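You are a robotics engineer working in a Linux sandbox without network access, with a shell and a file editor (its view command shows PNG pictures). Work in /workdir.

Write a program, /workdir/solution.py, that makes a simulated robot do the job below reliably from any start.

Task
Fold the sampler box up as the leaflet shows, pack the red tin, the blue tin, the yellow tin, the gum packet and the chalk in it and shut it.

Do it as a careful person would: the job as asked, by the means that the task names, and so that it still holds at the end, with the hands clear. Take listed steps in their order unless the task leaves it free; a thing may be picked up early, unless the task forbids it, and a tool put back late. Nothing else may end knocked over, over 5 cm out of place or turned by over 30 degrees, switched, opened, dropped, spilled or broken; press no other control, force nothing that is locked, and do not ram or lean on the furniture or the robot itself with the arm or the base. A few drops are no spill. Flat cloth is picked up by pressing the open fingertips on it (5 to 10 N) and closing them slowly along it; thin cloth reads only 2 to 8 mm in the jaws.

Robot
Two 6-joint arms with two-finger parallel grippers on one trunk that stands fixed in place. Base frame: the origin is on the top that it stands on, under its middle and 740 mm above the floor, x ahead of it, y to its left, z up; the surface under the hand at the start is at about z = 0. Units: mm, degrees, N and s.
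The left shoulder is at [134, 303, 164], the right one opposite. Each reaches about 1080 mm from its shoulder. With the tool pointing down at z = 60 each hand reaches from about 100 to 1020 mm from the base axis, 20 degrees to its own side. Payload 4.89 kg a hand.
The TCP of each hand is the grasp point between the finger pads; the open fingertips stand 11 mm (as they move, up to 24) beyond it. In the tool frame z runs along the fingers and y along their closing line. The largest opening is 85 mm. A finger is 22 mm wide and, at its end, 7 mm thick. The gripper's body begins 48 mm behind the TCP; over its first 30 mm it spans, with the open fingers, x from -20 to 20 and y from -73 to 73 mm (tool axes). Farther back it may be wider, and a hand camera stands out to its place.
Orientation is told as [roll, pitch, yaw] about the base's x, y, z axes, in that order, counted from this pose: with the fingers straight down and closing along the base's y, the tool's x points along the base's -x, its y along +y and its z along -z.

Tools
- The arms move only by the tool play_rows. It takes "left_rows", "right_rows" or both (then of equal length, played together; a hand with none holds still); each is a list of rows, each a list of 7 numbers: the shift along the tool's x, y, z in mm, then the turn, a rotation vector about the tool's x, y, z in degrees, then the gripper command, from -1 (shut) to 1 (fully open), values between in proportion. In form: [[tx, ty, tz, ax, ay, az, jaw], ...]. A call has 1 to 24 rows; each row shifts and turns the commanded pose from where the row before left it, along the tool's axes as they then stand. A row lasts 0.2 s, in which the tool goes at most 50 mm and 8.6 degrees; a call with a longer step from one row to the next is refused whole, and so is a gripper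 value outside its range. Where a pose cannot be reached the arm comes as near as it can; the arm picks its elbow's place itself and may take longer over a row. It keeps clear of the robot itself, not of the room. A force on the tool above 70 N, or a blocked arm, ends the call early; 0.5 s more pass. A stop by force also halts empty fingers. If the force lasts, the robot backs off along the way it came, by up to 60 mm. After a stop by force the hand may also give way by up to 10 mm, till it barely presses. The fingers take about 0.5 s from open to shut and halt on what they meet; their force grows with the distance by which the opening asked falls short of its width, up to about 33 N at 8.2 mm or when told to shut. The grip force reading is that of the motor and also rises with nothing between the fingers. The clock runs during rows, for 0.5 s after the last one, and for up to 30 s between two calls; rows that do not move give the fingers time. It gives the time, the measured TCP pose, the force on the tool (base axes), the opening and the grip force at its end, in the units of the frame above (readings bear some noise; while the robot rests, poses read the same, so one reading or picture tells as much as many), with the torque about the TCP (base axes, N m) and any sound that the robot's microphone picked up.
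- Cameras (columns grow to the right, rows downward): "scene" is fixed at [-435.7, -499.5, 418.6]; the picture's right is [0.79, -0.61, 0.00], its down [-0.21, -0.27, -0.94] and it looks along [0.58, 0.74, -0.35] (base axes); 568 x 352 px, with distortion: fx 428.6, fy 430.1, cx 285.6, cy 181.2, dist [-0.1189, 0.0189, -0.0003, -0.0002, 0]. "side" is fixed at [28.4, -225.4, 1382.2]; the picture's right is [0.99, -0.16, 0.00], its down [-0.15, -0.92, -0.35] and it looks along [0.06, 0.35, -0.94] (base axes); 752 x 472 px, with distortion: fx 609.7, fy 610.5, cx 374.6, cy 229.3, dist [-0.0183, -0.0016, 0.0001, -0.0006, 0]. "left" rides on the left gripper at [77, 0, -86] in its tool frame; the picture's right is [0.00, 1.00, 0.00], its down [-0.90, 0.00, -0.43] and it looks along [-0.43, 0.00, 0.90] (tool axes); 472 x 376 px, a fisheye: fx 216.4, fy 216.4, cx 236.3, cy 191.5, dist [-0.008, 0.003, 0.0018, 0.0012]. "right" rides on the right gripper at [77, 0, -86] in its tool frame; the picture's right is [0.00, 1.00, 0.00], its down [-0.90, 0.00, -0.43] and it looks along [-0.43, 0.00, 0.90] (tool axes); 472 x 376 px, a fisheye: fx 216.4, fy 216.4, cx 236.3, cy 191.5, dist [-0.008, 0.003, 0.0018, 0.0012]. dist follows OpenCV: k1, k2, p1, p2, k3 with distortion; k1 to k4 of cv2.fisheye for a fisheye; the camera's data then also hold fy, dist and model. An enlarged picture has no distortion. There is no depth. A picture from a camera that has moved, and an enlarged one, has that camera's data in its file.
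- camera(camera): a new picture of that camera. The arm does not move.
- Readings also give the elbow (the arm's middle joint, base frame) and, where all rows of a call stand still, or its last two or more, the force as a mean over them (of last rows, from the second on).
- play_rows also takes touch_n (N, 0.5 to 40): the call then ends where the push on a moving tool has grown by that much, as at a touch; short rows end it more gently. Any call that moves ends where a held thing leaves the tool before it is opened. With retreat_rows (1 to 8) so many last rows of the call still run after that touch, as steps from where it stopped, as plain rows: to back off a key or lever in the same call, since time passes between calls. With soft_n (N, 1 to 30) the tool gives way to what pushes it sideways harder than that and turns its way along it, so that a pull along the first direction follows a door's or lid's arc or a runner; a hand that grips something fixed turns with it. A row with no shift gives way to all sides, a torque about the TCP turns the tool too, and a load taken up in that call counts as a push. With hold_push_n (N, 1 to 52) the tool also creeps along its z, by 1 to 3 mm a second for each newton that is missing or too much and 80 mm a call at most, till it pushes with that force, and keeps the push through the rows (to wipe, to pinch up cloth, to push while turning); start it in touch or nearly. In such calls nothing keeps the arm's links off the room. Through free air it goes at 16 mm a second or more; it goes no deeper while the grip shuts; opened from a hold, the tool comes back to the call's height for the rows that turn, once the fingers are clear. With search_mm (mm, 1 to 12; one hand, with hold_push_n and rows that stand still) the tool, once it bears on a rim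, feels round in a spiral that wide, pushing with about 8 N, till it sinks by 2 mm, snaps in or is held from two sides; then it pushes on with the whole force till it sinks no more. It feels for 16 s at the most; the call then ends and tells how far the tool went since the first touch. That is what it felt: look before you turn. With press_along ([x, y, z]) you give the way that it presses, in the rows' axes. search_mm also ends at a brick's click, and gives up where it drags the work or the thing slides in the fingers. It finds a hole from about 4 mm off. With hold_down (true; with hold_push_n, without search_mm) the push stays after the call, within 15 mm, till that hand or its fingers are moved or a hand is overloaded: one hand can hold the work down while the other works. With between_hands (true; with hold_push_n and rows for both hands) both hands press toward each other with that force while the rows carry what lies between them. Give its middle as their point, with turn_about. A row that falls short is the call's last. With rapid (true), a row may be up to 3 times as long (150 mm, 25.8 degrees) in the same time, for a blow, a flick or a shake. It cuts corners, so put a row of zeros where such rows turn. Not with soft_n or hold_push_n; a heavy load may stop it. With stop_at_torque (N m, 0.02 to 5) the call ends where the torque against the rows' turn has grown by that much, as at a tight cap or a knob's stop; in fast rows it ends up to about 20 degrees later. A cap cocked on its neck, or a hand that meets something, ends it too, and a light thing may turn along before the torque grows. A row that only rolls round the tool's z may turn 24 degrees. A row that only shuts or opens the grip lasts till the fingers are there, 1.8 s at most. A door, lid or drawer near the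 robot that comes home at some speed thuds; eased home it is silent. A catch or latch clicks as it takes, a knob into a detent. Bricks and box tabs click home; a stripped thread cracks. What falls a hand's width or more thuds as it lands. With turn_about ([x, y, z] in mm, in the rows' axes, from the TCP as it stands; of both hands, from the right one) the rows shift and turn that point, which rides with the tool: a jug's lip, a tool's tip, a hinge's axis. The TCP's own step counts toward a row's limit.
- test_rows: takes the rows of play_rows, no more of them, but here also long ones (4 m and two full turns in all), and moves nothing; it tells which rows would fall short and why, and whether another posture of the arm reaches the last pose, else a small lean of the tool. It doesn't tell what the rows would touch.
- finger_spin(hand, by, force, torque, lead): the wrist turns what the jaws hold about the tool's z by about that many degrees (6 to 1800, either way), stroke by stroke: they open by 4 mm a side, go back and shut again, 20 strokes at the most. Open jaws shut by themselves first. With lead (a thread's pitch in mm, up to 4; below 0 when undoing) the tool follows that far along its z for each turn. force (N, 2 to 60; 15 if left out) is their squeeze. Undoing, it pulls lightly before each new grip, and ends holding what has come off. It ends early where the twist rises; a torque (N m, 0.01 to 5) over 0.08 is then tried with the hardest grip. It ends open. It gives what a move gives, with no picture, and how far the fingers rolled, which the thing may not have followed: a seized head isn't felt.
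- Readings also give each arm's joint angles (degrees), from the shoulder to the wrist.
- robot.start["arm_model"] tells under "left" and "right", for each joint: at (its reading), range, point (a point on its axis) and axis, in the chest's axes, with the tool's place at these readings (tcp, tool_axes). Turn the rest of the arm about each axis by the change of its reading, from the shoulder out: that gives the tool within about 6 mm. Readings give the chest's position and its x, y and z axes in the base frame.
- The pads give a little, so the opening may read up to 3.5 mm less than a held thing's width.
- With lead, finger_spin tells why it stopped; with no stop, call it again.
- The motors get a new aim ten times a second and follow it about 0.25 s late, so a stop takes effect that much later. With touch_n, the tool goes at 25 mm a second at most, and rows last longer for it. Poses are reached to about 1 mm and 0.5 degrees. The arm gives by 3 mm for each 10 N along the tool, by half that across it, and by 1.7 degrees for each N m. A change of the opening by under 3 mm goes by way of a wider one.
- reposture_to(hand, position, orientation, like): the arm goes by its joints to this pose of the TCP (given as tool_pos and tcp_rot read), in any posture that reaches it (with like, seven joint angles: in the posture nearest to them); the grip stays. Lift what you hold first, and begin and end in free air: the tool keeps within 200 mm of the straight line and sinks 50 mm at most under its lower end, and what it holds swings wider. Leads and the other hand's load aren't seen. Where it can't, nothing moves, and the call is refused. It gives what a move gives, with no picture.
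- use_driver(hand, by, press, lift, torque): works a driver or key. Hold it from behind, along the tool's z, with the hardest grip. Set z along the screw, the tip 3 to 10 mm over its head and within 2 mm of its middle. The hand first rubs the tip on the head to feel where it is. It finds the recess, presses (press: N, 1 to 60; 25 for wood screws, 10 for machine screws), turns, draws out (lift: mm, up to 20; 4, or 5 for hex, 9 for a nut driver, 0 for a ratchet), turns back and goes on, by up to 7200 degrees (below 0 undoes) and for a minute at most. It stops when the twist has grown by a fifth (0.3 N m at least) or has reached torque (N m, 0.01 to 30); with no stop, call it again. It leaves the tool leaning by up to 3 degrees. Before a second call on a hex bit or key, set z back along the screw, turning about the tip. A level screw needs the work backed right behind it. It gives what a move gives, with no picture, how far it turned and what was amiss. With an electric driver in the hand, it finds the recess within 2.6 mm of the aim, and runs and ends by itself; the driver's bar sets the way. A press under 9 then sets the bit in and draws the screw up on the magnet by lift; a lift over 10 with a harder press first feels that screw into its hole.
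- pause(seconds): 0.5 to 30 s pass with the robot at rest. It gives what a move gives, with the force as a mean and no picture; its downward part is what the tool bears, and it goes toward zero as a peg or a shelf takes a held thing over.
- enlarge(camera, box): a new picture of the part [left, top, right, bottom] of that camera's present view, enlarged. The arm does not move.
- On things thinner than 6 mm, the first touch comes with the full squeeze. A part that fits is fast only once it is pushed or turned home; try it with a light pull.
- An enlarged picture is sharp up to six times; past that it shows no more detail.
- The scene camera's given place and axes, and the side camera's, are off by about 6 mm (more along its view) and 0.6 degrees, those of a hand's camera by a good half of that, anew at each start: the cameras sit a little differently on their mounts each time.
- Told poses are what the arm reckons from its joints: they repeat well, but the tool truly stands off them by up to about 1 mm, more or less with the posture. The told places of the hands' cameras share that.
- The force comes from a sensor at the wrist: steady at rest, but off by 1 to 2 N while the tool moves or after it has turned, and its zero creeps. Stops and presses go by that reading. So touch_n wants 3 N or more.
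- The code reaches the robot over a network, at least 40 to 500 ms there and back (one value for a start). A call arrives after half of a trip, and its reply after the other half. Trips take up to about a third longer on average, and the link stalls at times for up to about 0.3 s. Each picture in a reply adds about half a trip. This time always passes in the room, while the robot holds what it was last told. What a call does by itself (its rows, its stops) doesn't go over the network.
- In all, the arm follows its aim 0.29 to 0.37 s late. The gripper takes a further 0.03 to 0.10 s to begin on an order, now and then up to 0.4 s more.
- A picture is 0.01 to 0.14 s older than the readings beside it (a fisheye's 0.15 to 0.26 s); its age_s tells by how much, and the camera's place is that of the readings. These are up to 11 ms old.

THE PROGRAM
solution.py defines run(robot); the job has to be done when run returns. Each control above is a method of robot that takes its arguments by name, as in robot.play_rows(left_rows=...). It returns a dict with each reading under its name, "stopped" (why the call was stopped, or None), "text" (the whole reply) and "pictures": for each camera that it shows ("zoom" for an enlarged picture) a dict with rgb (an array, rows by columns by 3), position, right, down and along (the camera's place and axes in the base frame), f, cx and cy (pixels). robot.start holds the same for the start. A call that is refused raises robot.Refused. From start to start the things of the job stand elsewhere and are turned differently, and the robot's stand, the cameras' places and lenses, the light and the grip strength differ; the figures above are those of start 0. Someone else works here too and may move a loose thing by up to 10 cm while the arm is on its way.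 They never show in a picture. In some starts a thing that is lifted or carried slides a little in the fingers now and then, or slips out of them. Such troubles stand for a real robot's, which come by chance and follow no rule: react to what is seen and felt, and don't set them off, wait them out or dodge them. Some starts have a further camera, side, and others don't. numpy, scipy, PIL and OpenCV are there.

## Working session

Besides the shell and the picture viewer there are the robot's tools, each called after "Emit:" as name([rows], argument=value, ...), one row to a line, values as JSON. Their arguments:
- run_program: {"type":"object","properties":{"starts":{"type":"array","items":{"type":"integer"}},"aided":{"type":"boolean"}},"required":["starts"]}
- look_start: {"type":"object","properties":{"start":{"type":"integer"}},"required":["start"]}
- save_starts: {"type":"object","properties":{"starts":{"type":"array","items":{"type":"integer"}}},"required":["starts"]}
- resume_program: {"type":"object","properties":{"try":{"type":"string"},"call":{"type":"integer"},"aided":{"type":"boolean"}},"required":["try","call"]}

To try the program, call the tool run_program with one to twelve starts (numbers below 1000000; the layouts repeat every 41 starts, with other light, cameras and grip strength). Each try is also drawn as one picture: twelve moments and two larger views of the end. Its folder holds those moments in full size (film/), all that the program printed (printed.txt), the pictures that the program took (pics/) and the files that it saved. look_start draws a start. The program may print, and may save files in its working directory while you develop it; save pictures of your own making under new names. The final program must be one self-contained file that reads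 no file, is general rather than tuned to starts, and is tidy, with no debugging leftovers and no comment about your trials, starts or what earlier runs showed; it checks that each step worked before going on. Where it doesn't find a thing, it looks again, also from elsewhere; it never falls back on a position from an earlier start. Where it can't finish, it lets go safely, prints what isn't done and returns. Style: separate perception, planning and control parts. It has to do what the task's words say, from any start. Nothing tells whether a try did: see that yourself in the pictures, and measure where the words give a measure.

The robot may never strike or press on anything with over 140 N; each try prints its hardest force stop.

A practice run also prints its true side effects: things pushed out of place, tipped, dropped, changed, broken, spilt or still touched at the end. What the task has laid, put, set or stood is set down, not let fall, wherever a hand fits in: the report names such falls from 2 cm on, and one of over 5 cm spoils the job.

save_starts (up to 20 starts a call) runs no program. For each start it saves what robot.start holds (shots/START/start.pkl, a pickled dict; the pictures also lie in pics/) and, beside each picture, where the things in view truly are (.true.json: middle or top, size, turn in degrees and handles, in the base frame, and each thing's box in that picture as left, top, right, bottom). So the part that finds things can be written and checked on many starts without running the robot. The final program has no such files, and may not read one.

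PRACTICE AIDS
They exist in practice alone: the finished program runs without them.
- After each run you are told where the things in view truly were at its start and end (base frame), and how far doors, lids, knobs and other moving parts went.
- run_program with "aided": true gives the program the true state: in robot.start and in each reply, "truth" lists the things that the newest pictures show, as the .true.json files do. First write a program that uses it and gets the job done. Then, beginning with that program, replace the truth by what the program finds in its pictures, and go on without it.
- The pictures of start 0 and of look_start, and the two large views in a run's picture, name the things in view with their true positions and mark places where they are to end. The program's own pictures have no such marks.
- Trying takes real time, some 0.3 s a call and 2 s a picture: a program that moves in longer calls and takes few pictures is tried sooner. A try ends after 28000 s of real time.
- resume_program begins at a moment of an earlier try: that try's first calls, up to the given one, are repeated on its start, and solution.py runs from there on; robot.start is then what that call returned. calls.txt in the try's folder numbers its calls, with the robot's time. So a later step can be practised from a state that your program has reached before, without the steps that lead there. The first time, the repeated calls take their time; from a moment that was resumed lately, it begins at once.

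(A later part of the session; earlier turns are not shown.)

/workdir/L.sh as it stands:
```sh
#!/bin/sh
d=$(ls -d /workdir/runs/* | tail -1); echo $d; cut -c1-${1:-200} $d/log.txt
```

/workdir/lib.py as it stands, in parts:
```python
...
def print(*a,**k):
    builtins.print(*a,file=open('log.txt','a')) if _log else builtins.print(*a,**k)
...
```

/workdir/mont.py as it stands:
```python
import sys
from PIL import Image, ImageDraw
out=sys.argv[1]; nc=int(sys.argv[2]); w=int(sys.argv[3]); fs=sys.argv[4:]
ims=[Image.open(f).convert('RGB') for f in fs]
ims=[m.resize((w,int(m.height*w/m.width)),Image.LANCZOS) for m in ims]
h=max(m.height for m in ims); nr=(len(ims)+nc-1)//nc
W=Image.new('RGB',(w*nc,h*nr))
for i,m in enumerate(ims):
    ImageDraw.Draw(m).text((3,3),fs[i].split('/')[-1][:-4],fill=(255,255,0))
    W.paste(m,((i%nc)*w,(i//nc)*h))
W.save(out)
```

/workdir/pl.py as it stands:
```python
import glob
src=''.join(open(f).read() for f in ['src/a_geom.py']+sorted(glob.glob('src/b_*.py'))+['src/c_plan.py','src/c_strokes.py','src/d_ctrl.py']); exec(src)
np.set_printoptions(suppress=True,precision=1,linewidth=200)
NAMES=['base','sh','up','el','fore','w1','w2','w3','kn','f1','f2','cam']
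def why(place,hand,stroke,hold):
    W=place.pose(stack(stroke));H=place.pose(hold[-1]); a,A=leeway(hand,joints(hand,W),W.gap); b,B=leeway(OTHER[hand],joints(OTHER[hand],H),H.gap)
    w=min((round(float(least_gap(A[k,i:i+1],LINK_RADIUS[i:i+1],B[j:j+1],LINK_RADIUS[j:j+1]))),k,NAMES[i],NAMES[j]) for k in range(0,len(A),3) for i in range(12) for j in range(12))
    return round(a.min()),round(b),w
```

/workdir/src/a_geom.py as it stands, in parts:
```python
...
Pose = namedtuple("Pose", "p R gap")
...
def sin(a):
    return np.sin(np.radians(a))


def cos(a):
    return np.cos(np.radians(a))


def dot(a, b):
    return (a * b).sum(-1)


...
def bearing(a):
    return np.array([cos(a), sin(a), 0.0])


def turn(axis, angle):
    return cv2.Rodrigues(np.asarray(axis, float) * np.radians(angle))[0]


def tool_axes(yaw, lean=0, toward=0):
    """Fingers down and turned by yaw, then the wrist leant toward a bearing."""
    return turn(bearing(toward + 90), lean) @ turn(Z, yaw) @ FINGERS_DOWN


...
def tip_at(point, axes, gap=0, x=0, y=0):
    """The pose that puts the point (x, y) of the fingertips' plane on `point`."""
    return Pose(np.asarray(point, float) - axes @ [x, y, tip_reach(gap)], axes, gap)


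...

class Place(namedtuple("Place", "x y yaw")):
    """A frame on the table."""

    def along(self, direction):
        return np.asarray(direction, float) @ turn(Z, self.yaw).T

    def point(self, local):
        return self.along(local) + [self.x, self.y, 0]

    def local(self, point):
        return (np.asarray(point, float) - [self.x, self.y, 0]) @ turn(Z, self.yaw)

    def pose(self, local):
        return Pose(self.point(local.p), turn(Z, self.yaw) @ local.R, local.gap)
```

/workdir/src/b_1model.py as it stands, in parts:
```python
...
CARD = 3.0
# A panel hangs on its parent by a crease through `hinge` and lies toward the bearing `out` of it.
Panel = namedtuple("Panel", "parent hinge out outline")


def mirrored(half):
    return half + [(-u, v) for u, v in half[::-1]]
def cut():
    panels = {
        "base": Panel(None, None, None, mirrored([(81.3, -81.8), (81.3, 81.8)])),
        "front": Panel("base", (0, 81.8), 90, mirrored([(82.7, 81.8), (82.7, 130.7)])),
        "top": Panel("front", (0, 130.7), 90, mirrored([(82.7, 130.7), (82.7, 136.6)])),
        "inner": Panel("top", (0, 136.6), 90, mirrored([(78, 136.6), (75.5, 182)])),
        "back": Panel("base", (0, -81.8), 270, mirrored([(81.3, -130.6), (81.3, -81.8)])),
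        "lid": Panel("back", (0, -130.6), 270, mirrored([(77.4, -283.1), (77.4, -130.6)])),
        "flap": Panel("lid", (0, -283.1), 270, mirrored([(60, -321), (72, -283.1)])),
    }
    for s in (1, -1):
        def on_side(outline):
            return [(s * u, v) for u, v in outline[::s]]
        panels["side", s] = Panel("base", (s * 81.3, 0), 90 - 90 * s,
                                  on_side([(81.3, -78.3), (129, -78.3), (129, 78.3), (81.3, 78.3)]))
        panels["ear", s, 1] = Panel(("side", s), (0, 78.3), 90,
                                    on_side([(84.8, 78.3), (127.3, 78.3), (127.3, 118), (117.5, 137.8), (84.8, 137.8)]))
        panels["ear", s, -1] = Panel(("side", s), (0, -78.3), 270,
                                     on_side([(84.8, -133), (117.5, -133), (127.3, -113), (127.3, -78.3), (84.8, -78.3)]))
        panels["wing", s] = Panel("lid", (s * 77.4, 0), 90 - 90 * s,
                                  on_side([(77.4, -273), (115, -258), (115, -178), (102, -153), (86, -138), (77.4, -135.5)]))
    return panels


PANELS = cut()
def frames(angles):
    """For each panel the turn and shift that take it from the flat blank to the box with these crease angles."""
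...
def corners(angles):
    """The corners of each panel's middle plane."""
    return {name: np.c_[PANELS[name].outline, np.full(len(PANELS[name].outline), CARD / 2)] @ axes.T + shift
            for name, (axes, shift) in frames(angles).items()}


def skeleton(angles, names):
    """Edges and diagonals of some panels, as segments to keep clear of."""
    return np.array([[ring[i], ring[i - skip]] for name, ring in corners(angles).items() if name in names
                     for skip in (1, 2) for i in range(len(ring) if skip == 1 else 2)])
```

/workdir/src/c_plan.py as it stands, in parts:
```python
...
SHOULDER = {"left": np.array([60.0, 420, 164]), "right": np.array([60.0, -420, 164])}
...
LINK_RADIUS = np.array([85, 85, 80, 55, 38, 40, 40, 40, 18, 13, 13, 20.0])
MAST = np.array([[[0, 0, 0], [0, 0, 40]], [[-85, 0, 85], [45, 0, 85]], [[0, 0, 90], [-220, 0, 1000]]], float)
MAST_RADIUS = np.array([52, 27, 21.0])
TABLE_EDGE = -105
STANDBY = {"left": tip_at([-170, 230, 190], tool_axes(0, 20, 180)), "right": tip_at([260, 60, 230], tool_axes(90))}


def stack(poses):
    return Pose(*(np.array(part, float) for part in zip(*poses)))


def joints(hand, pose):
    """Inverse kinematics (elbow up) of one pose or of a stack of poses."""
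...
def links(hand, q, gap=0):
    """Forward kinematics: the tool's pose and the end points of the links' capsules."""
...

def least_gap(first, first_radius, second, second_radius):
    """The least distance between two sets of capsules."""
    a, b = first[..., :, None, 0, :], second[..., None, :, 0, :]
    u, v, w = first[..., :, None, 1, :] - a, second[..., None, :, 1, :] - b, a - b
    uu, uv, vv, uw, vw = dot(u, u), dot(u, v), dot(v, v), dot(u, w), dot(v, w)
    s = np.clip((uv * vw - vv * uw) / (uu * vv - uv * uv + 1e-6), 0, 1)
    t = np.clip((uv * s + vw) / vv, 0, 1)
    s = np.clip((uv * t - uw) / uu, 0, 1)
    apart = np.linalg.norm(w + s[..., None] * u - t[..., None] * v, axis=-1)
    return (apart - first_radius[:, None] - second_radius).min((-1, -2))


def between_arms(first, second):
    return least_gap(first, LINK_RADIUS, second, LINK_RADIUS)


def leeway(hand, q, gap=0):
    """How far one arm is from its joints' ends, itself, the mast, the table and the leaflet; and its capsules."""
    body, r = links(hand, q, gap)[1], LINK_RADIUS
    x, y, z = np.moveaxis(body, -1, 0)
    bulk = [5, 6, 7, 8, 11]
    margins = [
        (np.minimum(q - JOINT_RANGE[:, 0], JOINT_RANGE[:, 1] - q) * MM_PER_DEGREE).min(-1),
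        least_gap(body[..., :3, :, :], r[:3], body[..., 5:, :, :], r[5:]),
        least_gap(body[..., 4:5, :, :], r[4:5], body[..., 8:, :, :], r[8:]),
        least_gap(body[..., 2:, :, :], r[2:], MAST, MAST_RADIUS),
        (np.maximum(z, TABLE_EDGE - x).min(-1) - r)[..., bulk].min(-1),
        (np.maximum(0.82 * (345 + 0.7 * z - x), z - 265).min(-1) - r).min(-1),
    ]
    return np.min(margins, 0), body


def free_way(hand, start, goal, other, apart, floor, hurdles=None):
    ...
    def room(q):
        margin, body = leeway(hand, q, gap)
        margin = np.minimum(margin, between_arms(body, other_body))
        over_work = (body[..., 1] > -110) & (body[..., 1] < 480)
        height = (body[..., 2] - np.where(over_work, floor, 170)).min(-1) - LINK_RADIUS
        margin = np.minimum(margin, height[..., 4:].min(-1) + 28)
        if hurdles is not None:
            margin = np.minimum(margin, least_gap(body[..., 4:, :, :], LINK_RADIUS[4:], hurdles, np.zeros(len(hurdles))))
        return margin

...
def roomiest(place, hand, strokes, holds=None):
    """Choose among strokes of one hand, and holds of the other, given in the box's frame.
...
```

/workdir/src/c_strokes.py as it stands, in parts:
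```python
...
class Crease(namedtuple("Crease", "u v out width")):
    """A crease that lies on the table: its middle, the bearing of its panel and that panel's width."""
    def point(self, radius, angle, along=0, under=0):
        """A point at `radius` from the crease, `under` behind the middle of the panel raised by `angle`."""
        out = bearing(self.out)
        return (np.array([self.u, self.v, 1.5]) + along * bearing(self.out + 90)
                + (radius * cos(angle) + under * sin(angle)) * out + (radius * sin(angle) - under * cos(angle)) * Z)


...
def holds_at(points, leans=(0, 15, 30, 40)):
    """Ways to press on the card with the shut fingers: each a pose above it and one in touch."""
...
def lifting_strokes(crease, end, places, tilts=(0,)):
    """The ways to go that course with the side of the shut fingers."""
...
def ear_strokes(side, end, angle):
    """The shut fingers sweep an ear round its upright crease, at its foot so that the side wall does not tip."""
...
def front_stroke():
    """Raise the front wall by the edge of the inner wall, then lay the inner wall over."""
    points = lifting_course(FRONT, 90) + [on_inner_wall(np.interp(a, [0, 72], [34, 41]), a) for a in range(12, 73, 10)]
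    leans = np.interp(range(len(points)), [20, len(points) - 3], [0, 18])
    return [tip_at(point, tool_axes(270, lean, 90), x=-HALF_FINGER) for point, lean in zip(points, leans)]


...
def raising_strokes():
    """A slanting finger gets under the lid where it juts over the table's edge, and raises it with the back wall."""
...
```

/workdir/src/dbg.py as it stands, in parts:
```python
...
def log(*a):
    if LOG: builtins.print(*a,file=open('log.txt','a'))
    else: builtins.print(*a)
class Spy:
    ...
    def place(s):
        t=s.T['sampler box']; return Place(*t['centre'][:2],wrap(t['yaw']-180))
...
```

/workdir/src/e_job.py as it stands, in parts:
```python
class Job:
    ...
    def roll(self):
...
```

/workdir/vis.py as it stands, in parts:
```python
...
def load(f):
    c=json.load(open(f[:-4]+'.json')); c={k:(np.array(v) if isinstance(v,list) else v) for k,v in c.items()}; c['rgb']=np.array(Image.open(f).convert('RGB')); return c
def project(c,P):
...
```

```bash
cd /workdir && ./L.sh 220 | grep -v " l tip"; python3 mont.py m.png 2 560 $(ls runs/032*/pics/*zoom.png | tail -2)
```

```text
/workdir/runs/032_start0
   7  r tip [ 5.3 10.3 89.2] err [ 0.6 -0.2  1.2] F [-0.8  0.5  3.2] gap 0.0
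T 10  =([102.0, 208.0, 2.0], -8.0, 0) bw=90.5 fw=89.4 iw=90.6 llw=87.2 ls=89.1 lid=69.6 lf=84.1 rbe=90.0 rlw=87.2 rs=89.1 wt=88.5
   11  r tip [ 5.4 12.5 81.3] err [ 0.7 -0.4  1. ] F [-0.7 -0.2  3.6] gap 0.0
T 14  =([102.0, 208.0, 2.0], -8.0, 0) bw=90.5 fw=89.4 iw=90.6 llw=87.3 ls=89.1 lid=74.2 lf=84.1 rbe=90.0 rlw=87.3 rs=89.1 wt=88.5
   15  r tip [ 6.1 14.9 79.5] err [ 1.3 -1.3  6.5] F [-1.2 -7.9 16.2] gap 0.0
T 18  =([103.0, 210.0, 2.0], -8.0, 0) bw=90.6 fw=89.3 iw=90.6 llw=87.3 ls=89.1 lid=74.6 lf=83.1 rbe=90.1 rlw=87.3 rs=89.1 wt=88.5
   20  r tip [  4.9  15.4 133.2] err [ 0.2 -0.8  0.2] F [-0.5  0.2  0.1] gap 0.0
T 23 off =([103.0, 210.0, 2.0], -8.0, 0) bw=90.5 fw=89.4 iw=90.6 llw=87.3 ls=89.1 lid=78.1 lf=72.8 rbe=90.0 rlw=87.3 rs=89.1 wt=88.5
   24  r tip [  4.9  15.4 133.1] err [ 0.2 -0.8  0.1] F [-0.2  0.8  0.2] gap 0.0
T 27  =([103.0, 210.0, 2.0], -8.0, 0) bw=90.5 fw=89.4 iw=90.6 llw=87.3 ls=89.1 lid=78.1 lf=72.8 rbe=90.0 rlw=87.3 rs=89.1 wt=88.5
   28  r tip [  4.9  15.4 133.1] err [ 0.2 -0.8  0.1] F [-0.1  0.3  0.7] gap 0.0
T 31  =([103.0, 210.0, 2.0], -8.0, 0) bw=90.5 fw=89.4 iw=90.6 llw=87.3 ls=89.1 lid=78.1 lf=72.8 rbe=90.0 rlw=87.3 rs=89.1 wt=88.5
   32  r tip [  4.9  15.4 133.1] err [ 0.2 -0.8  0.1] F [-0.5  0.1  0.5] gap 0.0
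T 35  =([103.0, 210.0, 2.0], -8.0, 0) bw=90.5 fw=89.4 iw=90.6 llw=87.3 ls=89.1 lid=78.1 lf=72.8 rbe=90.0 rlw=87.3 rs=89.1 wt=88.5
```

View /workdir/m.png

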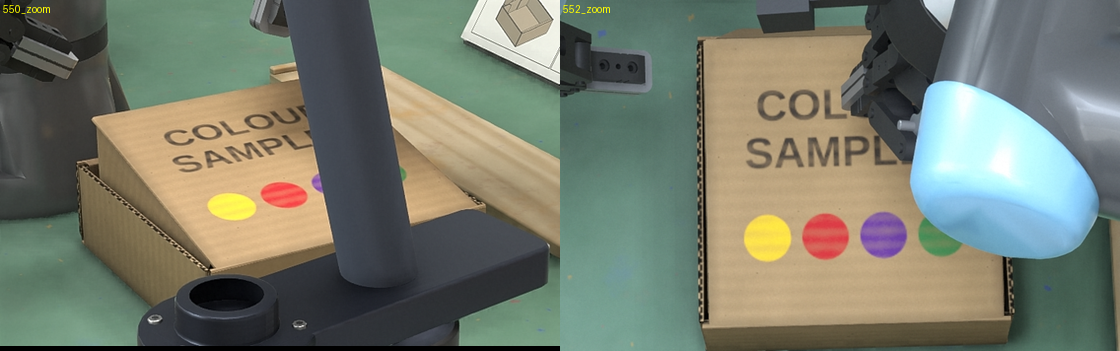

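```bash
cd /workdir
cat runs/028_start0/pics/468_right.json; echo; cat > t.py <<'E'
from pl import *
from vis import *
import collections
S=collections.defaultdict(list)
for n in range(40):
    T={}
    for f in glob.glob(f'shots/{n}/pics/*.true.json'):
        for t in json.load(open(f))['things']: T[(t['name'],tuple(t.get('centre',())) if t['name']=='tin' else 0)]=t
    ch=np.array(T['chalk',0]['centre']); tins=sorted([np.array(t['centre']) for (k,_),t in T.items() if k=='tin'],key=lambda p:-np.linalg.norm(p-ch))
    x=T['sampler box',0]; P=Place(*x['centre'][:2],x['yaw']-180)
    for cam in('right','left'):
        f=glob.glob(f'shots/{n}/pics/*_{cam}.png')[0]; c=load(f); seen=[tuple(t.get('centre',())) for t in json.load(open(f[:-4]+'.true.json'))['things']]
        def col(pts,key=None):
            m=project(c,pts).astype(np.float32)
            if (np.hypot(*(m-[236,190]).T)>215).any() or (m[:,1]<3).any() or (m[:,1]>235).any(): return None
            v=cv2.remap(c['rgb'],m[None,:,0],m[None,:,1],1)[0].astype(float)+4
            v=np.c_[np.log(v[:,0]/v[:,1]),np.log(v[:,1]/v[:,2]),v.mean(1)]
            if key: v=v[np.argsort(key(v))[-len(v)//2:]]
            return np.median(v,0)
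        ring=np.array([r*bearing(a) for a in range(0,360,20) for r in(8,13)])+9*Z
        for k,p,key in(('red',tins[0],lambda v:v[:,0]),('blue',tins[1],lambda v:-v[:,1]),('yel',tins[2],lambda v:v[:,1]),('gum',np.array(T['gum packet',0]['centre']),lambda v:v[:,2]),('chalk',ch,lambda v:-v[:,0])):
            if tuple(p) in seen: S[k].append(col(p+ring,key))
        g=np.array(T['gum packet',0]['centre'])
        if tuple(ch) in seen and tuple(g) in seen:
            S['board'].append(col((ch+g)/2+ring*[1,.3,-1])); S['mat'].append(col(ch+[70,0,-27]+ring))
        if tuple(T.get(('sampler box left side',0),{}).get('centre',[0])) in seen: S['card'].append(col(P.point([100,-30,-6]+ring)))
np.set_printoptions(precision=2)
for k,v in S.items():
    v=np.array([a for a in v if a is not None]); print(k,len(v),*np.percentile(v,[0,10,50,90,100],axis=0).T)
E
python3 t.py
```

```text
{"position": [192.1, 275.8, 186.0], "right": [-0.1349, -0.9909, -0.0012], "down": [-0.8958, 0.1214, 0.4276], "along": [-0.4236, 0.0587, -0.9039], "f": 216.4, "cx": 236.3, "cy": 191.5, "fy": 216.4, "dist": [-0.008, 0.003, 0.0018, 0.0012], "model": "fisheye", "age_s": 0.187}
red 44 [0.53 0.67 0.86 1.01 1.12] [-0.15 -0.12 -0.07 -0.    0.1 ] [ 48.67  76.43 100.08 132.32 158.33]
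blue 50 [-0.21 -0.18 -0.12 -0.04  0.07] [-0.88 -0.85 -0.75 -0.61  0.08] [ 46.33  85.33 102.   139.18 158.5 ]
yel 54 [-0.2   0.12  0.2   0.25  0.39] [-0.07  0.48  0.72  0.86  1.06] [ 26.83 116.5  148.25 180.08 202.5 ]
gum 60 [-0.13 -0.03 -0.    0.02  0.14] [-0.05 -0.02  0.    0.03  0.13] [ 41.33 179.52 220.5  256.55 258.67]
chalk 44 [-0.43 -0.34 -0.22 -0.08 -0.06] [-0.05  0.01  0.16  0.22  0.25] [ 69.17 100.38 131.92 217.9  251.17]
board 57 [-0.34 -0.1   0.06  0.11  0.26] [-0.07  0.02  0.15  0.22  0.33] [ 40.33  95.7  144.17 213.03 255.67]
mat 61 [-0.36 -0.3  -0.27 -0.23 -0.06] [0.04 0.08 0.12 0.15 0.28] [ 45.33  86.67 105.   128.33 147.  ]
card 7 [0.09 0.1  0.13 0.16 0.19] [0.17 0.18 0.21 0.24 0.25] [113.  123.2 143.5 169.6 184. ]
```

```bash
cd /workdir && python3 - <<'E'
s=open('src/c_plan.py').read()
a=s.index('def least_gap'); b=s.index('def between_arms')
lg=s[a:b]; s=s[:a]+s[b:]; open('src/c_plan.py','w').write(s)
s=open('src/a_geom.py').read(); a=s.index('class Place'); open('src/a_geom.py','w').write(s[:a]+lg+s[a:])
s=open('src/b_1model.py').read()
s=s.replace('''        panels["wing", s] =''','''        panels["tab", s] = Panel("inner", (0, 182), 90, on_side([(27, 182), (62, 182), (62, 185), (27, 185)]))
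        panels["wing", s] =''')
s=s.replace('''Panel = namedtuple("Panel", "parent hinge out outline")
''','''Panel = namedtuple("Panel", "parent hinge out outline")
# Where the base lies, and the angle of each crease that is not flat.
Box = namedtuple("Box", "place angles")
''')
open('src/b_1model.py','w').write(s)
E
cat > src/b_2see.py <<'E'
# ----------------------------------------------------------------------------
# Perception: the box
# ----------------------------------------------------------------------------

MOUNT_SPREAD = np.array([3, 3, 3, 0.4, 0.4, 0.4])


class View:
    """A picture of a hand's fisheye. `mount` corrects the camera's told place; `blockers` are capsules in the way."""

    def __init__(self, hand, picture, mount, blockers):
        self.hand, self.picture, self.mount, self.blockers = hand, picture, mount, blockers
        self.rgb = np.asarray(picture["rgb"], np.float32)
        red, green, blue = np.moveaxis(np.log(cv2.GaussianBlur(self.rgb, (0, 0), 0.8) + 6), -1, 0)
        self.redness, self.yellowness, self.light = red - green, green - blue, (red + green + blue) / 3
        self.mat = np.float32((self.redness < -0.12) & (self.yellowness > 0))
        self.card = np.float32((self.redness > 0.03) & (self.yellowness > 0.08))

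    def camera(self, mount=None):
        mount = self.mount if mount is None else mount
        axes = np.array([self.picture[key] for key in ("right", "down", "along")], float)
        return self.picture["position"] + mount[:3] @ axes, turn(mount[3:], 1) @ axes

    def pixels(self, points, mount=None):
        (eye, axes), lens = self.camera(mount), self.picture
        local = (points - eye) @ axes.T
        radius = np.hypot(local[..., 0], local[..., 1]) + 1e-9
        angle = np.arctan2(radius, local[..., 2])
        scale = angle * np.polyval([*lens["dist"][::-1], 1], angle ** 2) / radius
        return local[..., :2] * scale[..., None] * [lens["f"], lens["fy"]] + [lens["cx"], lens["cy"]]

    def on_level(self, pixels, z):
        """Where the rays of these pixels meet a level plane."""
        (eye, axes), lens = self.camera(), self.picture
        bent = (np.asarray(pixels, float) - [lens["cx"], lens["cy"]]) / [lens["f"], lens["fy"]]
        radius = np.linalg.norm(bent, axis=-1, keepdims=True) + 1e-9
        angle = radius / np.polyval([*lens["dist"][::-1], 1], radius ** 2)
        rays = np.concatenate([bent / radius * np.sin(angle), np.cos(angle)], -1) @ axes
        return eye + rays * (z - eye[2]) / np.minimum(rays[..., 2:], -1e-3)

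    def framed(self, pixels):
        rows, columns = self.light.shape
        return ((pixels > 3).all(-1) & (pixels < [columns - 4, rows - 4]).all(-1)
                & (np.linalg.norm(pixels - [self.picture["cx"], self.picture["cy"]], axis=-1) < 0.48 * columns))

    def shows(self, points):
        """Which points lie in the picture and are not hidden by the robot."""
        sight = np.stack([np.broadcast_to(self.camera()[0], points.shape), points], -2)[..., None, :, :]
        return self.framed(self.pixels(points)) & (least_gap(sight, np.zeros(1), *self.blockers) > 0)

    def at(self, layer, points):
        pixels = np.float32(self.pixels(points)).reshape(len(points), -1, 2)
        return cv2.remap(layer, pixels, None, cv2.INTER_LINEAR).reshape(points.shape[:-1] + layer.shape[2:])


def rim_of(outline):
    """Points along the edges of both faces of a panel, and the edges' directions."""
    ring = np.c_[outline, np.zeros(len(outline))]
    rim = [(a + (b - a) * (i + 0.5) / count + z * Z, (b - a) / np.linalg.norm(b - a))
           for a, b in zip(ring, np.roll(ring, -1, 0)) for count in [int(np.linalg.norm(b - a) / 6)]
           for i in range(count) for z in (0, CARD)]
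    return np.array(rim).transpose(1, 0, 2)


RIMS = {name: rim_of(panel.outline) for name, panel in PANELS.items()}
RIM_PANEL = np.concatenate([np.full(rim.shape[1], i) for i, rim in enumerate(RIMS.values())])


def rim_points(box):
    return box.place.point(np.vstack([RIMS[name][0] @ axes.T + shift for name, (axes, shift) in frames(box.angles).items()]))


def first_hit(box, eye, points):
    """At what share of the way from the eye to each point the ray first meets card."""
    eye, points = box.place.local(eye), box.place.local(points)
    nearest = np.full(points.shape[:-1], np.inf)
    for name, (axes, shift) in frames(box.angles).items():
        ring = np.c_[PANELS[name].outline, np.zeros(len(PANELS[name].outline))]
        faces = np.vstack([np.cross(np.roll(ring, -1, 0) - ring, Z), Z, -Z])
        ahead = np.r_[dot(faces[:-2], ring), CARD, 0] - faces @ ((eye - shift) @ axes)
        closing = (points - eye) @ axes @ faces.T + 1e-12
        enters = np.where(closing < 0, ahead / closing, 0).max(-1)
        leaves = np.where(closing > 0, ahead / closing, np.inf).min(-1)
        nearest = np.minimum(nearest, np.where(enters < leaves, enters, np.inf))
    return nearest


def seen_rim(box, view):
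    """The rim points, the directions across their edges as the camera sees them, and which of them it shows."""
    eye, points = view.camera()[0], rim_points(box)
    along = box.place.along(np.vstack([RIMS[name][1] @ axes.T for name, (axes, _) in frames(box.angles).items()]))
    across = np.cross(along, points - eye)
    across /= np.linalg.norm(across, axis=-1, keepdims=True)
    middles = box.place.point([ring.mean(0) for ring in corners(box.angles).values()])
    across *= np.sign(dot(across, points - middles[RIM_PANEL]))[:, None]
    return points, across, view.shows(points) & (first_hit(box, eye, points) > 0.998)


def outline_marks(box, view, reach):
    """Where card gives way to the mat within `reach` of the box's expected outline.

    Gives the numbers of the rim points, the pixels found for them, and the outline's normals in the picture.
    """
    points, across, shown = seen_rim(box, view)
    beyond = points[:, None] + across[:, None] * np.array([0.1, 2.5, 5])[:, None]
    index = np.flatnonzero(shown & np.isinf(first_hit(box, view.camera()[0], beyond)).all(1))
    if not len(index):
        return index, np.zeros((0, 2)), np.zeros((0, 2))
    centre = view.pixels(points[index])
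    normal = view.pixels(points[index] + across[index]) - centre
    scale = np.linalg.norm(normal, axis=-1, keepdims=True)
    normal /= scale
    steps, flank = np.arange(-40, 40.1, 0.5), 6
    lines = np.float32(centre[:, None] + normal[:, None] * steps[:, None])
    card, mat, rgb = (cv2.remap(layer, lines, None, cv2.INTER_LINEAR) for layer in (view.card, view.mat, view.rgb))
    brown = rgb[..., 0] - rgb[..., 1]
    fall = -ndimage.gaussian_filter1d(brown, 2, order=1)
    fitting = (np.roll(card, flank, 1) * np.roll(mat, -flank, 1) > 0.5) & (np.abs(steps) < np.minimum(reach * scale + 1, 35))
    worth = fall * fitting * view.framed(lines) * (1 - np.abs(steps) / 80)
    row, best = np.arange(len(index))[:, None], worth.argmax(1)[:, None]
    window = brown[row, np.clip(best + np.arange(-flank - 1, flank + 2), 0, len(steps) - 1)]
    inner, outer = window[:, :3].mean(1), window[:, -3:].mean(1)
    share = (window[:, 3:-3].mean(1) - outer) / np.maximum(inner - outer, 1)
    offset = steps[best[:, 0]] + (share - 0.5) * (2 * flank - 3) * 0.5
    found = worth.max(1) > 0.3
    return index[found], (centre + normal * offset[:, None])[found], normal[found]


def fit_outline(box, views, free=(), reaches=(9, 4, 2), calibrate=False):
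    """Move the box, its `free` creases and perhaps the cameras' mounts until the outline lies on that in the views.

    Gives the box and the number of marks that agree with it.
    """
    free = list(free)
    hands = sorted({view.hand for view in views}) if calibrate else []
    first = np.r_[box.place, [box.angles.get(name, 0) for name in free], np.zeros(6 * len(hands))]
    spread = np.r_[4, 4, 2, np.full(len(free), 3), np.tile(MOUNT_SPREAD, len(hands))]

    def unpack(x):
        return (Box(Place(*x[:3]), {**box.angles, **dict(zip(free, x[3:]))}),
                dict(zip(hands, x[3 + len(free):].reshape(-1, 6))))

    def misses(x):
        trial, mounts = unpack(x)
        points = rim_points(trial)
        return np.concatenate([dot(view.pixels(points[index], mounts.get(view.hand)) - pixels, normal)
                               for view, (index, pixels, normal) in zip(views, marks)])

    x = first
    for reach in reaches:
        marks = [outline_marks(unpack(x)[0], view, reach) for view in views]
        for _ in range(3):
            weight = (1 + (misses(x) / (0.3 * reach)) ** 2) ** -0.5
            x = optimize.least_squares(lambda y: np.r_[weight * misses(y), (y - first) / spread], x,
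                                       x_scale=spread, max_nfev=4).x
        for view in views:
            view.mount = unpack(x)[1].get(view.hand, view.mount)
    return unpack(x)[0], int((np.abs(misses(x)) < 1.5).sum())


def face_points(angles):
    """Points on the panels, a little inside their rims."""
    rings = [ring for name, ring in corners(angles).items() if name not in ("top", ("tab", 1), ("tab", -1))]
    return np.vstack([ring.mean(0) + 0.8 * (ring + share * (np.roll(ring, 1, 0) - ring) - ring.mean(0))
                      for ring in rings for share in (0, 0.33, 0.67)])


def bare_share(box, views):
    """How much of where the box is expected shows the mat instead."""
    points = box.place.point(face_points(box.angles))
    bare = np.concatenate([view.at(view.mat, points)[view.shows(points)] for view in views])
    return bare.sum() / max(len(bare), 10)


def search_place(box, views, reach, swing):
    """The place, within `reach` and `swing` of the box's, that puts most of it on card and least on the mat."""
    grid = np.arange(-reach, reach + 1, 10.0)
    spots = np.stack(np.meshgrid(grid + box.place.x, grid + box.place.y, 0), -1).reshape(-1, 1, 3)
    best = (-np.inf, box.place)
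    for yaw in np.arange(-swing, swing + 1, 4.0) + box.place.yaw:
        points = spots + Place(0, 0, yaw).along(face_points(box.angles))
        over_table = points[..., 0] > TABLE_EDGE
        worth = sum((view.at(view.card, points) * over_table - 4 * view.at(view.mat, points)).sum(1) for view in views)
        best = max(best, (worth.max(), Place(*spots[worth.argmax(), 0, :2], yaw)))
    return box._replace(place=best[1])


def hanging_on(name):
    return [name] + [lower for child, panel in PANELS.items() if panel.parent == name for lower in hanging_on(child)]


def edge_evidence(box, views, names):
    """How clearly the views show edges where these panels have theirs, less what shows mat in their place."""
    mine = np.isin(RIM_PANEL, [list(PANELS).index(name) for name in names])
    evidence = []
    for view in views:
        points, across, shown = seen_rim(box, view)
        pixel = np.linalg.norm(points - view.camera()[0], axis=-1, keepdims=True) / view.picture["f"]
        flanks = points[:, None] + (across * pixel)[:, None] * np.array([-1.2, 1.2])[:, None]
        step = np.hypot(np.diff(view.at(view.light, flanks)), 1.5 * np.diff(view.at(view.redness, flanks)))[:, 0]
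        bare = view.at(view.mat, points - 3 * across * pixel) * np.isfinite(first_hit(box, view.camera()[0], points - 6 * across * pixel))
        evidence.append((np.minimum(step / 0.15, 1) - 0.25 - bare)[shown & mine])
    return np.concatenate(evidence).sum()


def search_angles(box, views, ranges):
    """The crease angles, out of these ranges, that the views bear out best."""
    names = list({lower for name in ranges for lower in hanging_on(name)})
    trials = [box._replace(angles={**box.angles, **dict(zip(ranges, angles))}) for angles in itertools.product(*ranges.values())]
    return max(trials, key=lambda trial: edge_evidence(trial, views, names))


E
cat >> pl.py <<'E'
import vis,time,pickle
from PIL import Image
def viewof(f,gap=0):
    c=vis.load(f); h='left' if 'left' in f else 'right'
    A=np.array([c['right'],c['down'],c['along']]); T=np.array([[0,1,0],[-.904,0,-.4276],[-.4276,0,.904]]); R=A.T@T
    p=Pose(c['position']-R@[77,0,-86],R,gap); B=links(h,joints(h,p),gap)[1]
    return View(h,c,np.zeros(6),(np.vstack([B[:11],MAST]),np.r_[LINK_RADIUS[:11],MAST_RADIUS]))
def draw(box,view,k=1.5,reach=2):
    im=cv2.resize(np.uint8(view.rgb),None,fx=k,fy=k,interpolation=cv2.INTER_CUBIC)
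    p,a,s=seen_rim(box,view)
    for q in view.pixels(p[s]): cv2.circle(im,tuple(int(v) for v in np.round((q+.5)*k-.5)),0,(255,0,255),-1)
    for q in outline_marks(box,view,reach)[1]: cv2.circle(im,tuple(int(v) for v in np.round((q+.5)*k-.5)),1,(255,255,0),-1)
    return im
def show(ims,n=3,f='m.png'):
    while len(ims)%n: ims=ims+[ims[0]*0]
    Image.fromarray(np.vstack([np.hstack(ims[i:i+n]) for i in range(0,len(ims),n)])).save(f)
def fmt(box): return str(np.array(box.place).round(1))+' '+' '.join(f"{k if isinstance(k,str) else k[0][0]+''.join('+-'[i<0] for i in k[1:])}={v:.1f}" for k,v in box.angles.items())
E
cat > t.py <<'E'
from pl import *
V=[viewof('runs/030_start0/pics/'+f.split('/')[-1]) for f in sorted(glob.glob('runs/030_start0/pics/*t.png'))[2:4]]
print(sorted(glob.glob('runs/030_start0/pics/*t.png'))[:5])
A={k:90 for k in PANELS if k[0]!='tab' and k!='base'}; A.update({'back':50,'lid':20,'flap':84,('wing',1):52,('wing',-1):52})
b=Box(Place(106,202,-7),A); t=time.time()
b=search_angles(b,V,{'back':range(35,60,3),'lid':range(5,30,4)}); print(fmt(b),time.time()-t)
b,n=fit_outline(b,V,['back','lid','flap',('wing',1),('wing',-1)]); print(fmt(b),n,time.time()-t,bare_share(b,V))
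show([draw(b,v) for v in V],2)
E
python3 t.py
```

```text
['runs/030_start0/pics/461_right.png', 'runs/030_start0/pics/462_left.png', 'runs/030_start0/pics/476_right.png', 'runs/030_start0/pics/477_left.png', 'runs/030_start0/pics/480_right.png']
[106 202  -7] front=90.0 top=90.0 inner=90.0 back=53.0 lid=9.0 flap=84.0 s+=90.0 e++=90.0 e+-=90.0 w+=52.0 s-=90.0 e-+=90.0 e--=90.0 w-=52.0 4.0318076610565186
[102.1 198.7  -9. ] front=90.0 top=90.0 inner=90.0 back=55.3 lid=7.3 flap=84.0 s+=90.0 e++=90.0 e+-=90.0 w+=52.0 s-=90.0 e-+=90.0 e--=90.0 w-=52.0 97 4.6971423625946045 0.0072415867
```

View /workdir/m.png

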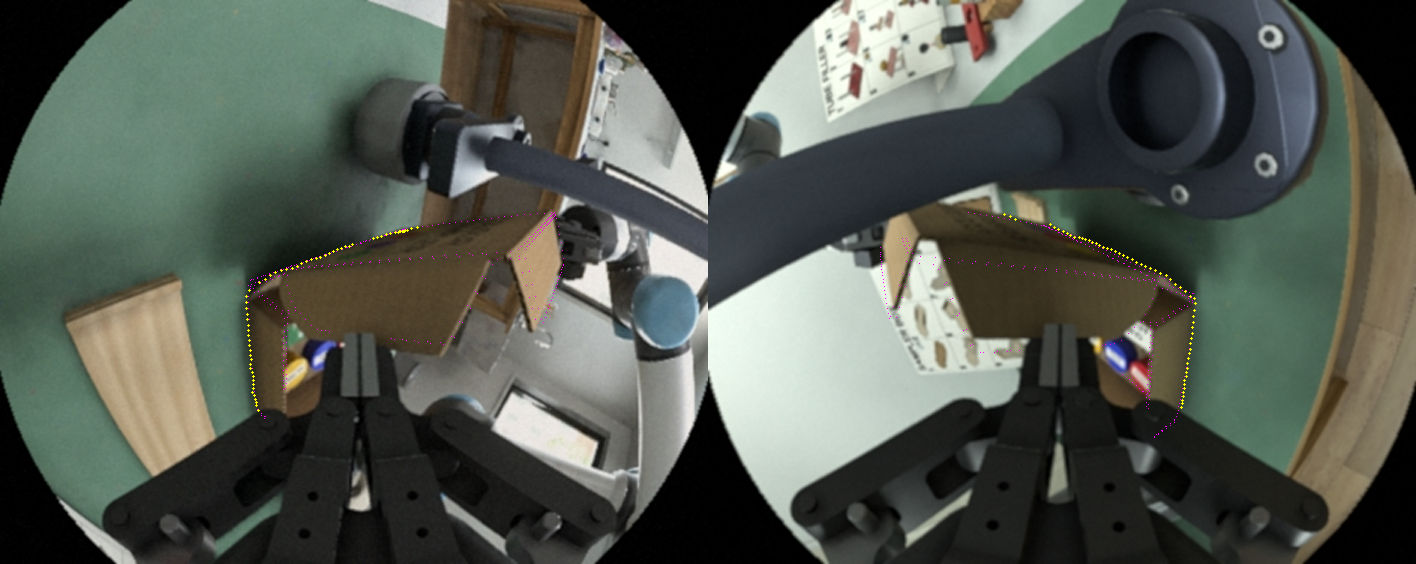

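```bash
cd /workdir && python3 - <<'E'
s=open('src/c_plan.py').read()
s=s.replace('''        (np.maximum(0.82 * (345 + 0.7 * z - x), z - 265).min(-1) - r).min(-1),
''','')
s=s.replace("itself, the mast, the table and the leaflet; and its capsules","itself, the mast and the table; and its capsules")
s=s.replace('''        over_work = (body[..., 1] > -110) & (body[..., 1] < 480)
        height = (body[..., 2] - np.where(over_work, floor, 170)).min(-1) - LINK_RADIUS
        margin = np.minimum(margin, height[..., 4:].min(-1) + 28)
''','''        x, y, z = np.moveaxis(body[..., 4:, :, :], -1, 0)
        over_things = z + 28 - np.where((y > -110) & ((y < 480) | (x > 240)), floor, 170)
        off_leaflet = np.maximum(0.82 * (345 + 0.7 * z - x), z - 265)
        margin = np.minimum(margin, (np.minimum(over_things, off_leaflet).min(-1) - LINK_RADIUS[4:]).min(-1))
''')
s+='''
def box_room(points):
    """How far points of the box are from the left arm's foot, the mast and the order board."""
    along = MAST[:, 1] - MAST[:, 0]
    offset = points[..., None, :] - MAST[:, 0]
    offset -= along * np.clip(dot(offset, along) / dot(along, along), 0, 1)[..., None]
    mast = (np.linalg.norm(offset, axis=-1) - [36, 27, 21]).min(-1)
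    foot = np.linalg.norm((points - SHOULDER["left"])[..., :2], axis=-1) - 108
    return np.minimum(np.minimum(mast, foot), BOARD_SIDE - points[..., 0]).min(-1)


def raised_points(angles):
    edges = skeleton(angles, PANELS)
    points = np.linspace(edges[:, 0], edges[:, 1], 4, endpoint=False).reshape(-1, 3)
    return points[points[:, 2] > CARD]


SPOTS = np.stack(np.meshgrid(np.arange(-60, 126, 5.0), np.arange(130, 256, 5.0), 0), -1).reshape(-1, 3)


def box_route(box, goal):
    """Places through which the box slides and turns to `goal`, with as much room as may be."""
    points = raised_points(box.angles)
    yaws = np.linspace(box.place.yaw, goal.yaw, max(int(abs(goal.yaw - box.place.yaw) / 3), 8))[1:-1]
    stride = ((SPOTS[:, None] - SPOTS) ** 2).sum(-1)
    cost, came_from = ((SPOTS - box.place.point([0, 0, 0])) ** 2).sum(-1), []
    for yaw in yaws:
        cost = cost + 25 * np.maximum(12 - box_room(SPOTS[:, None] + Place(0, 0, yaw).along(points)), 0) ** 2
        if yaw != yaws[-1]:
            came_from.append((cost + stride).argmin(1))
            cost = (cost + stride).min(1)
    way = [(cost + ((SPOTS - goal.point([0, 0, 0])) ** 2).sum(-1)).argmin()]
    for earlier in came_from[::-1]:
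        way.insert(0, earlier[way[0]])
    return [Place(*SPOTS[i, :2], yaw) for i, yaw in zip(way, yaws)] + [goal]


'''
s=s.replace("TABLE_EDGE = -105\n","TABLE_EDGE = -105\nBOARD_SIDE = 235\n")
open('src/c_plan.py','w').write(s)
E
cat > t.py <<'E'
from pl import *
import json
print({tuple(t['foot_top_z']) for f in glob.glob('shots/*/pics/*.true.json') for t in json.load(open(f))['things'] if t['name']=='sampler box'})
E=[]
for f in sorted(glob.glob('shots/*/pics/*_side.png')):
    c=vis.load(f); xs=np.arange(-200,0.); e=[]
    for y in(100,200,300):
        m=vis.project(c,np.c_[xs,0*xs+y,0*xs]).astype(np.float32); v=cv2.remap(c['rgb'],m[None],None,1)[0].astype(float)+5; g=np.log(v[:,0]/v[:,1])<-.15
        e.append(int(xs[g.argmax()]) if g.any() else 0)
    E.append(min(e))
print(sorted(E))
def R(b,g):
    t=time.time(); r=box_route(b,g); p=raised_points(b.angles); print([(*map(int,q),int(box_room(q.point(p)))) for q in r[::2]],round(time.time()-t,1))
R(Box(Place(-20,150,28),{('side',1):82}),Place(10,195,-8))
R(Box(Place(10,195,-8),{('side',1):82,('side',-1):82}),Place(5,190,-100))
A={k:90 for k in PANELS if k[0]!='tab' and k!='base'}; A.update({'back':45,'lid':17,'flap':96,('wing',1):52,('wing',-1):52})
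R(Box(Place(110,215,-92),A),Place(105,205,-8))
for s in(1,-1):
    p=np.vstack([raised_points({('side',s):a,('side',1):82 if s<0 else a}) for a in(15,45,90,120,148)])
    print([(P,int(box_room(Place(*P).point(p)))) for P in[(10,195,-8),(10,180,-8),(0,180,-8),(0,175,0),(10,170,0),(10,185,-15)]])
E
python3 t.py; df -h . | tail -1
```

```text
{(0.0, 3.0)}
[-200, -200, -200, -200, -166, -148, -109, -107, -106, -106, -102, -101, -101, -100, -99, -99, -98, -98, -98, -98, -97, -97, -96, -96, -95, -94, -93, -93, -93, -93, -91, -84, -64, -57, -55, -53, -52, -47, 0, 0]
[(-20, 145, 24, 20), (-15, 145, 18, 14), (-5, 145, 11, 14), (5, 155, 5, 13), (15, 170, -1, 13), (10, 195, -8, 3)] 0.5
[(0, 190, -11, 12), (-15, 200, -17, 13), (-35, 205, -23, 13), (-45, 190, -30, 12), (-50, 180, -36, 15), (-50, 170, -42, 12), (-50, 160, -49, 13), (-50, 160, -55, 11), (-50, 160, -61, 14), (-45, 160, -68, 21), (-35, 160, -74, 33), (-25, 160, -80, 38), (-15, 170, -87, 47), (-5, 180, -93, 48), (5, 190, -100, 40)] 2.2
[(105, 210, -88, 21), (105, 200, -82, 35), (105, 200, -76, 31), (105, 200, -70, 25), (105, 200, -64, 20), (105, 200, -57, 13), (105, 200, -51, 11), (105, 195, -45, 9), (105, 190, -39, 10), (105, 185, -32, 13), (105, 185, -26, 13), (105, 190, -20, 14), (105, 200, -14, 13), (105, 205, -8, 15)] 5.1
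[((10, 195, -8), -10), ((10, 180, -8), 4), ((0, 180, -8), 2), ((0, 175, 0), 0), ((10, 170, 0), 4), ((10, 185, -15), 12)]
[((10, 195, -8), 3), ((10, 180, -8), 17), ((0, 180, -8), 13), ((0, 175, 0), 1), ((10, 170, 0), 8), ((10, 185, -15), 0)]
/dev/vda        252G  1.9G   80G   3% /
```

```bash
cd /workdir && cat > t.py <<'E'
from pl import *
E=[]
for n in range(40):
    e=[]
    for f in glob.glob(f'shots/{n}/pics/*_side.png')+glob.glob(f'shots/{n}/pics/*_scene.png'):
        c=vis.load(f); xs=np.arange(-250,0.); ee=[]
        for y in range(-100,560,20):
            m=vis.project(c,np.c_[xs,0*xs+y,0*xs]).astype(np.float32); v=cv2.remap(c['rgb'],m[None],None,1)[0].astype(float)+5; g=(np.log(v[:,0]/v[:,1])<-.15)&(np.log(v[:,1]/v[:,2])>.04)
            g=np.convolve(g,np.ones(15),'valid')==15
            if g.any(): ee.append(xs[g.argmax()])
        e.append(int(np.percentile(ee,20)) if ee else 0)
    E.append(tuple(e))
print(E)
for L in[(-110,160,230,90),(-110,240,230,270),(-130,160,220,90),(-130,240,220,270),(-130,240,220,-90)]:
  for Rr in[(150,240,230,270),(150,160,230,90),(180,240,220,270),(180,160,220,90)]:
    a=tip_at(L[:3],tool_axes(L[3]));b=tip_at(Rr[:3],tool_axes(Rr[3])); qa,qb=joints('left',a),joints('right',b); m,A=leeway('left',qa); n,B=leeway('right',qb)
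    print(L,Rr,int(m),int(n),int(between_arms(A,B)),int(qa[5]),int(qb[5]),(a.R@[77,0,0])[1].round(),(b.R@[77,0,0])[1].round())
E
python3 t.py
```

```text
[(-96, -110), (-107, -86), (-93, -86), (-101, -74), (-98, -102), (-101, -92), (-102, -40), (-47, -67), (-98, -94), (-98, -106), (-94, -105), (-64, -59), (-98, -84), (-99, -87), (-93, -101), (-109, -107), (-55, -58), (-101, -89), (-97, -100), (-93, -86), (-108, -82), (-55, -39), (-93, -92), (-91, -93), (0, 0), (-100, -78), (-95, -95), (-101, -95), (-106, -112), (-57, -43), (-53, -56), (-84, -107), (-99, -97), (-96, -106), (-98, -99), (-99, -99), (-101, -108), (-148, -157), (-101, -100), (-97, -106)]
(-110, 160, 230, 90) (150, 240, 230, 270) 5 28 15 -172 160 -77.0 77.0
(-110, 160, 230, 90) (150, 160, 230, 90) 5 116 48 -172 -22 -77.0 -77.0
(-110, 160, 230, 90) (180, 240, 220, 270) 5 33 41 -172 158 -77.0 77.0
(-110, 160, 230, 90) (180, 160, 220, 90) 5 115 73 -172 -24 -77.0 -77.0
(-110, 240, 230, 270) (150, 240, 230, 270) 120 28 40 10 160 77.0 77.0
(-110, 240, 230, 270) (150, 160, 230, 90) 120 116 99 10 -22 77.0 -77.0
(-110, 240, 230, 270) (180, 240, 220, 270) 120 33 65 10 158 77.0 77.0
(-110, 240, 230, 270) (180, 160, 220, 90) 120 115 117 10 -24 77.0 -77.0
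(-130, 160, 220, 90) (150, 240, 230, 270) 13 28 26 -168 160 -77.0 77.0
(-130, 160, 220, 90) (150, 160, 230, 90) 13 116 54 -168 -22 -77.0 -77.0
(-130, 160, 220, 90) (180, 240, 220, 270) 13 33 51 -168 158 -77.0 77.0
(-130, 160, 220, 90) (180, 160, 220, 90) 13 115 81 -168 -24 -77.0 -77.0
(-130, 240, 220, 270) (150, 240, 230, 270) 124 28 44 15 160 77.0 77.0
(-130, 240, 220, 270) (150, 160, 230, 90) 124 116 96 15 -22 77.0 -77.0
(-130, 240, 220, 270) (180, 240, 220, 270) 124 33 72 15 158 77.0 77.0
(-130, 240, 220, 270) (180, 160, 220, 90) 124 115 116 15 -24 77.0 -77.0
(-130, 240, 220, -90) (150, 240, 230, 270) 124 28 44 15 160 77.0 77.0
(-130, 240, 220, -90) (150, 160, 230, 90) 124 116 96 15 -22 77.0 -77.0
(-130, 240, 220, -90) (180, 240, 220, 270) 124 33 72 15 158 77.0 77.0
(-130, 240, 220, -90) (180, 160, 220, 90) 124 115 116 15 -24 77.0 -77.0
```

```bash
cd /workdir
cat > t.py <<'E'
from pl import *
def ears(P): 
    return [int(roomiest(P,'right' if e>0 else 'left',ear_strokes(s,e,152),holds_at([(-s*15,-e*15),(-s*15,-40)][:1+(e>0)],(0,15,30)))[0]) for e in(1,-1) for s in(1,-1)]+[int(roomiest(P,'right',[front_stroke()],holds_at([(0,-10),(0,-30),(30,-20)],(15,22,30,40)))[0])]
for P in[(5,190,-100),(40,185,-100),(50,185,-95),(50,175,-100),(50,185,-85)]:
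    P=Place(*P); print(P,ears(P),int(box_room(P.point(raised_points({('side',1):82,('side',-1):82})))))
WS={s:lifting_strokes(Crease(77.4*s,-215,90-90*s,37.6),105,(0,-28,28),(0,-20,20,-35,35)) for s in(1,-1)}; FS=lifting_strokes(Crease(0,-283.1,-90,37.9),171,(0,)); RS=raising_strokes()
t=tip_at([0,35,3],tool_axes(270,28,90),x=11)
for P in[(110,215,-92),(60,215,-92),(150,215,-92),(150,200,-95),(150,185,-100),(150,170,-105),(150,230,-88),(140,200,-92),(150,190,-92)]:
    P=Place(*P); print(P,[int(roomiest(P,'left',WS[s],holds_at([(s*u,v) for u in (10,-20) for v in (-175,)]))[0]) for s in(1,-1)],int(roomiest(P,'left',FS,holds_at([(0,-180)]))[0]),int(roomiest(P,'left',RS,[[t]])[0]))
E
python3 t.py; python3 mont.py m.png 4 380 shots/24/pics/*.png shots/7/pics/*.png
```

```text
Place(x=5, y=190, yaw=-100) [28, 35, 35, 35, 35] 40
Place(x=40, y=185, yaw=-100) [35, 35, 35, 15, 35] 40
Place(x=50, y=185, yaw=-95) [35, 35, 28, 23, 35] 39
Place(x=50, y=175, yaw=-100) [35, 35, 29, 13, 35] 34
Place(x=50, y=185, yaw=-85) [35, 29, -3, 35, 35] 37
Place(x=110, y=215, yaw=-92) [35, 35] 34 35
Place(x=60, y=215, yaw=-92) [35, 35] 21 35
Place(x=150, y=215, yaw=-92) [35, 35] 15 35
Place(x=150, y=200, yaw=-95) [35, 35] 15 35
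Place(x=150, y=185, yaw=-100) [35, 34] 8 35
Place(x=150, y=170, yaw=-105) [35, 13] 0 35
Place(x=150, y=230, yaw=-88) [35, 35] 17 35
Place(x=140, y=200, yaw=-92) [35, 35] 29 35
Place(x=150, y=190, yaw=-92) [26, 35] 30 35
```

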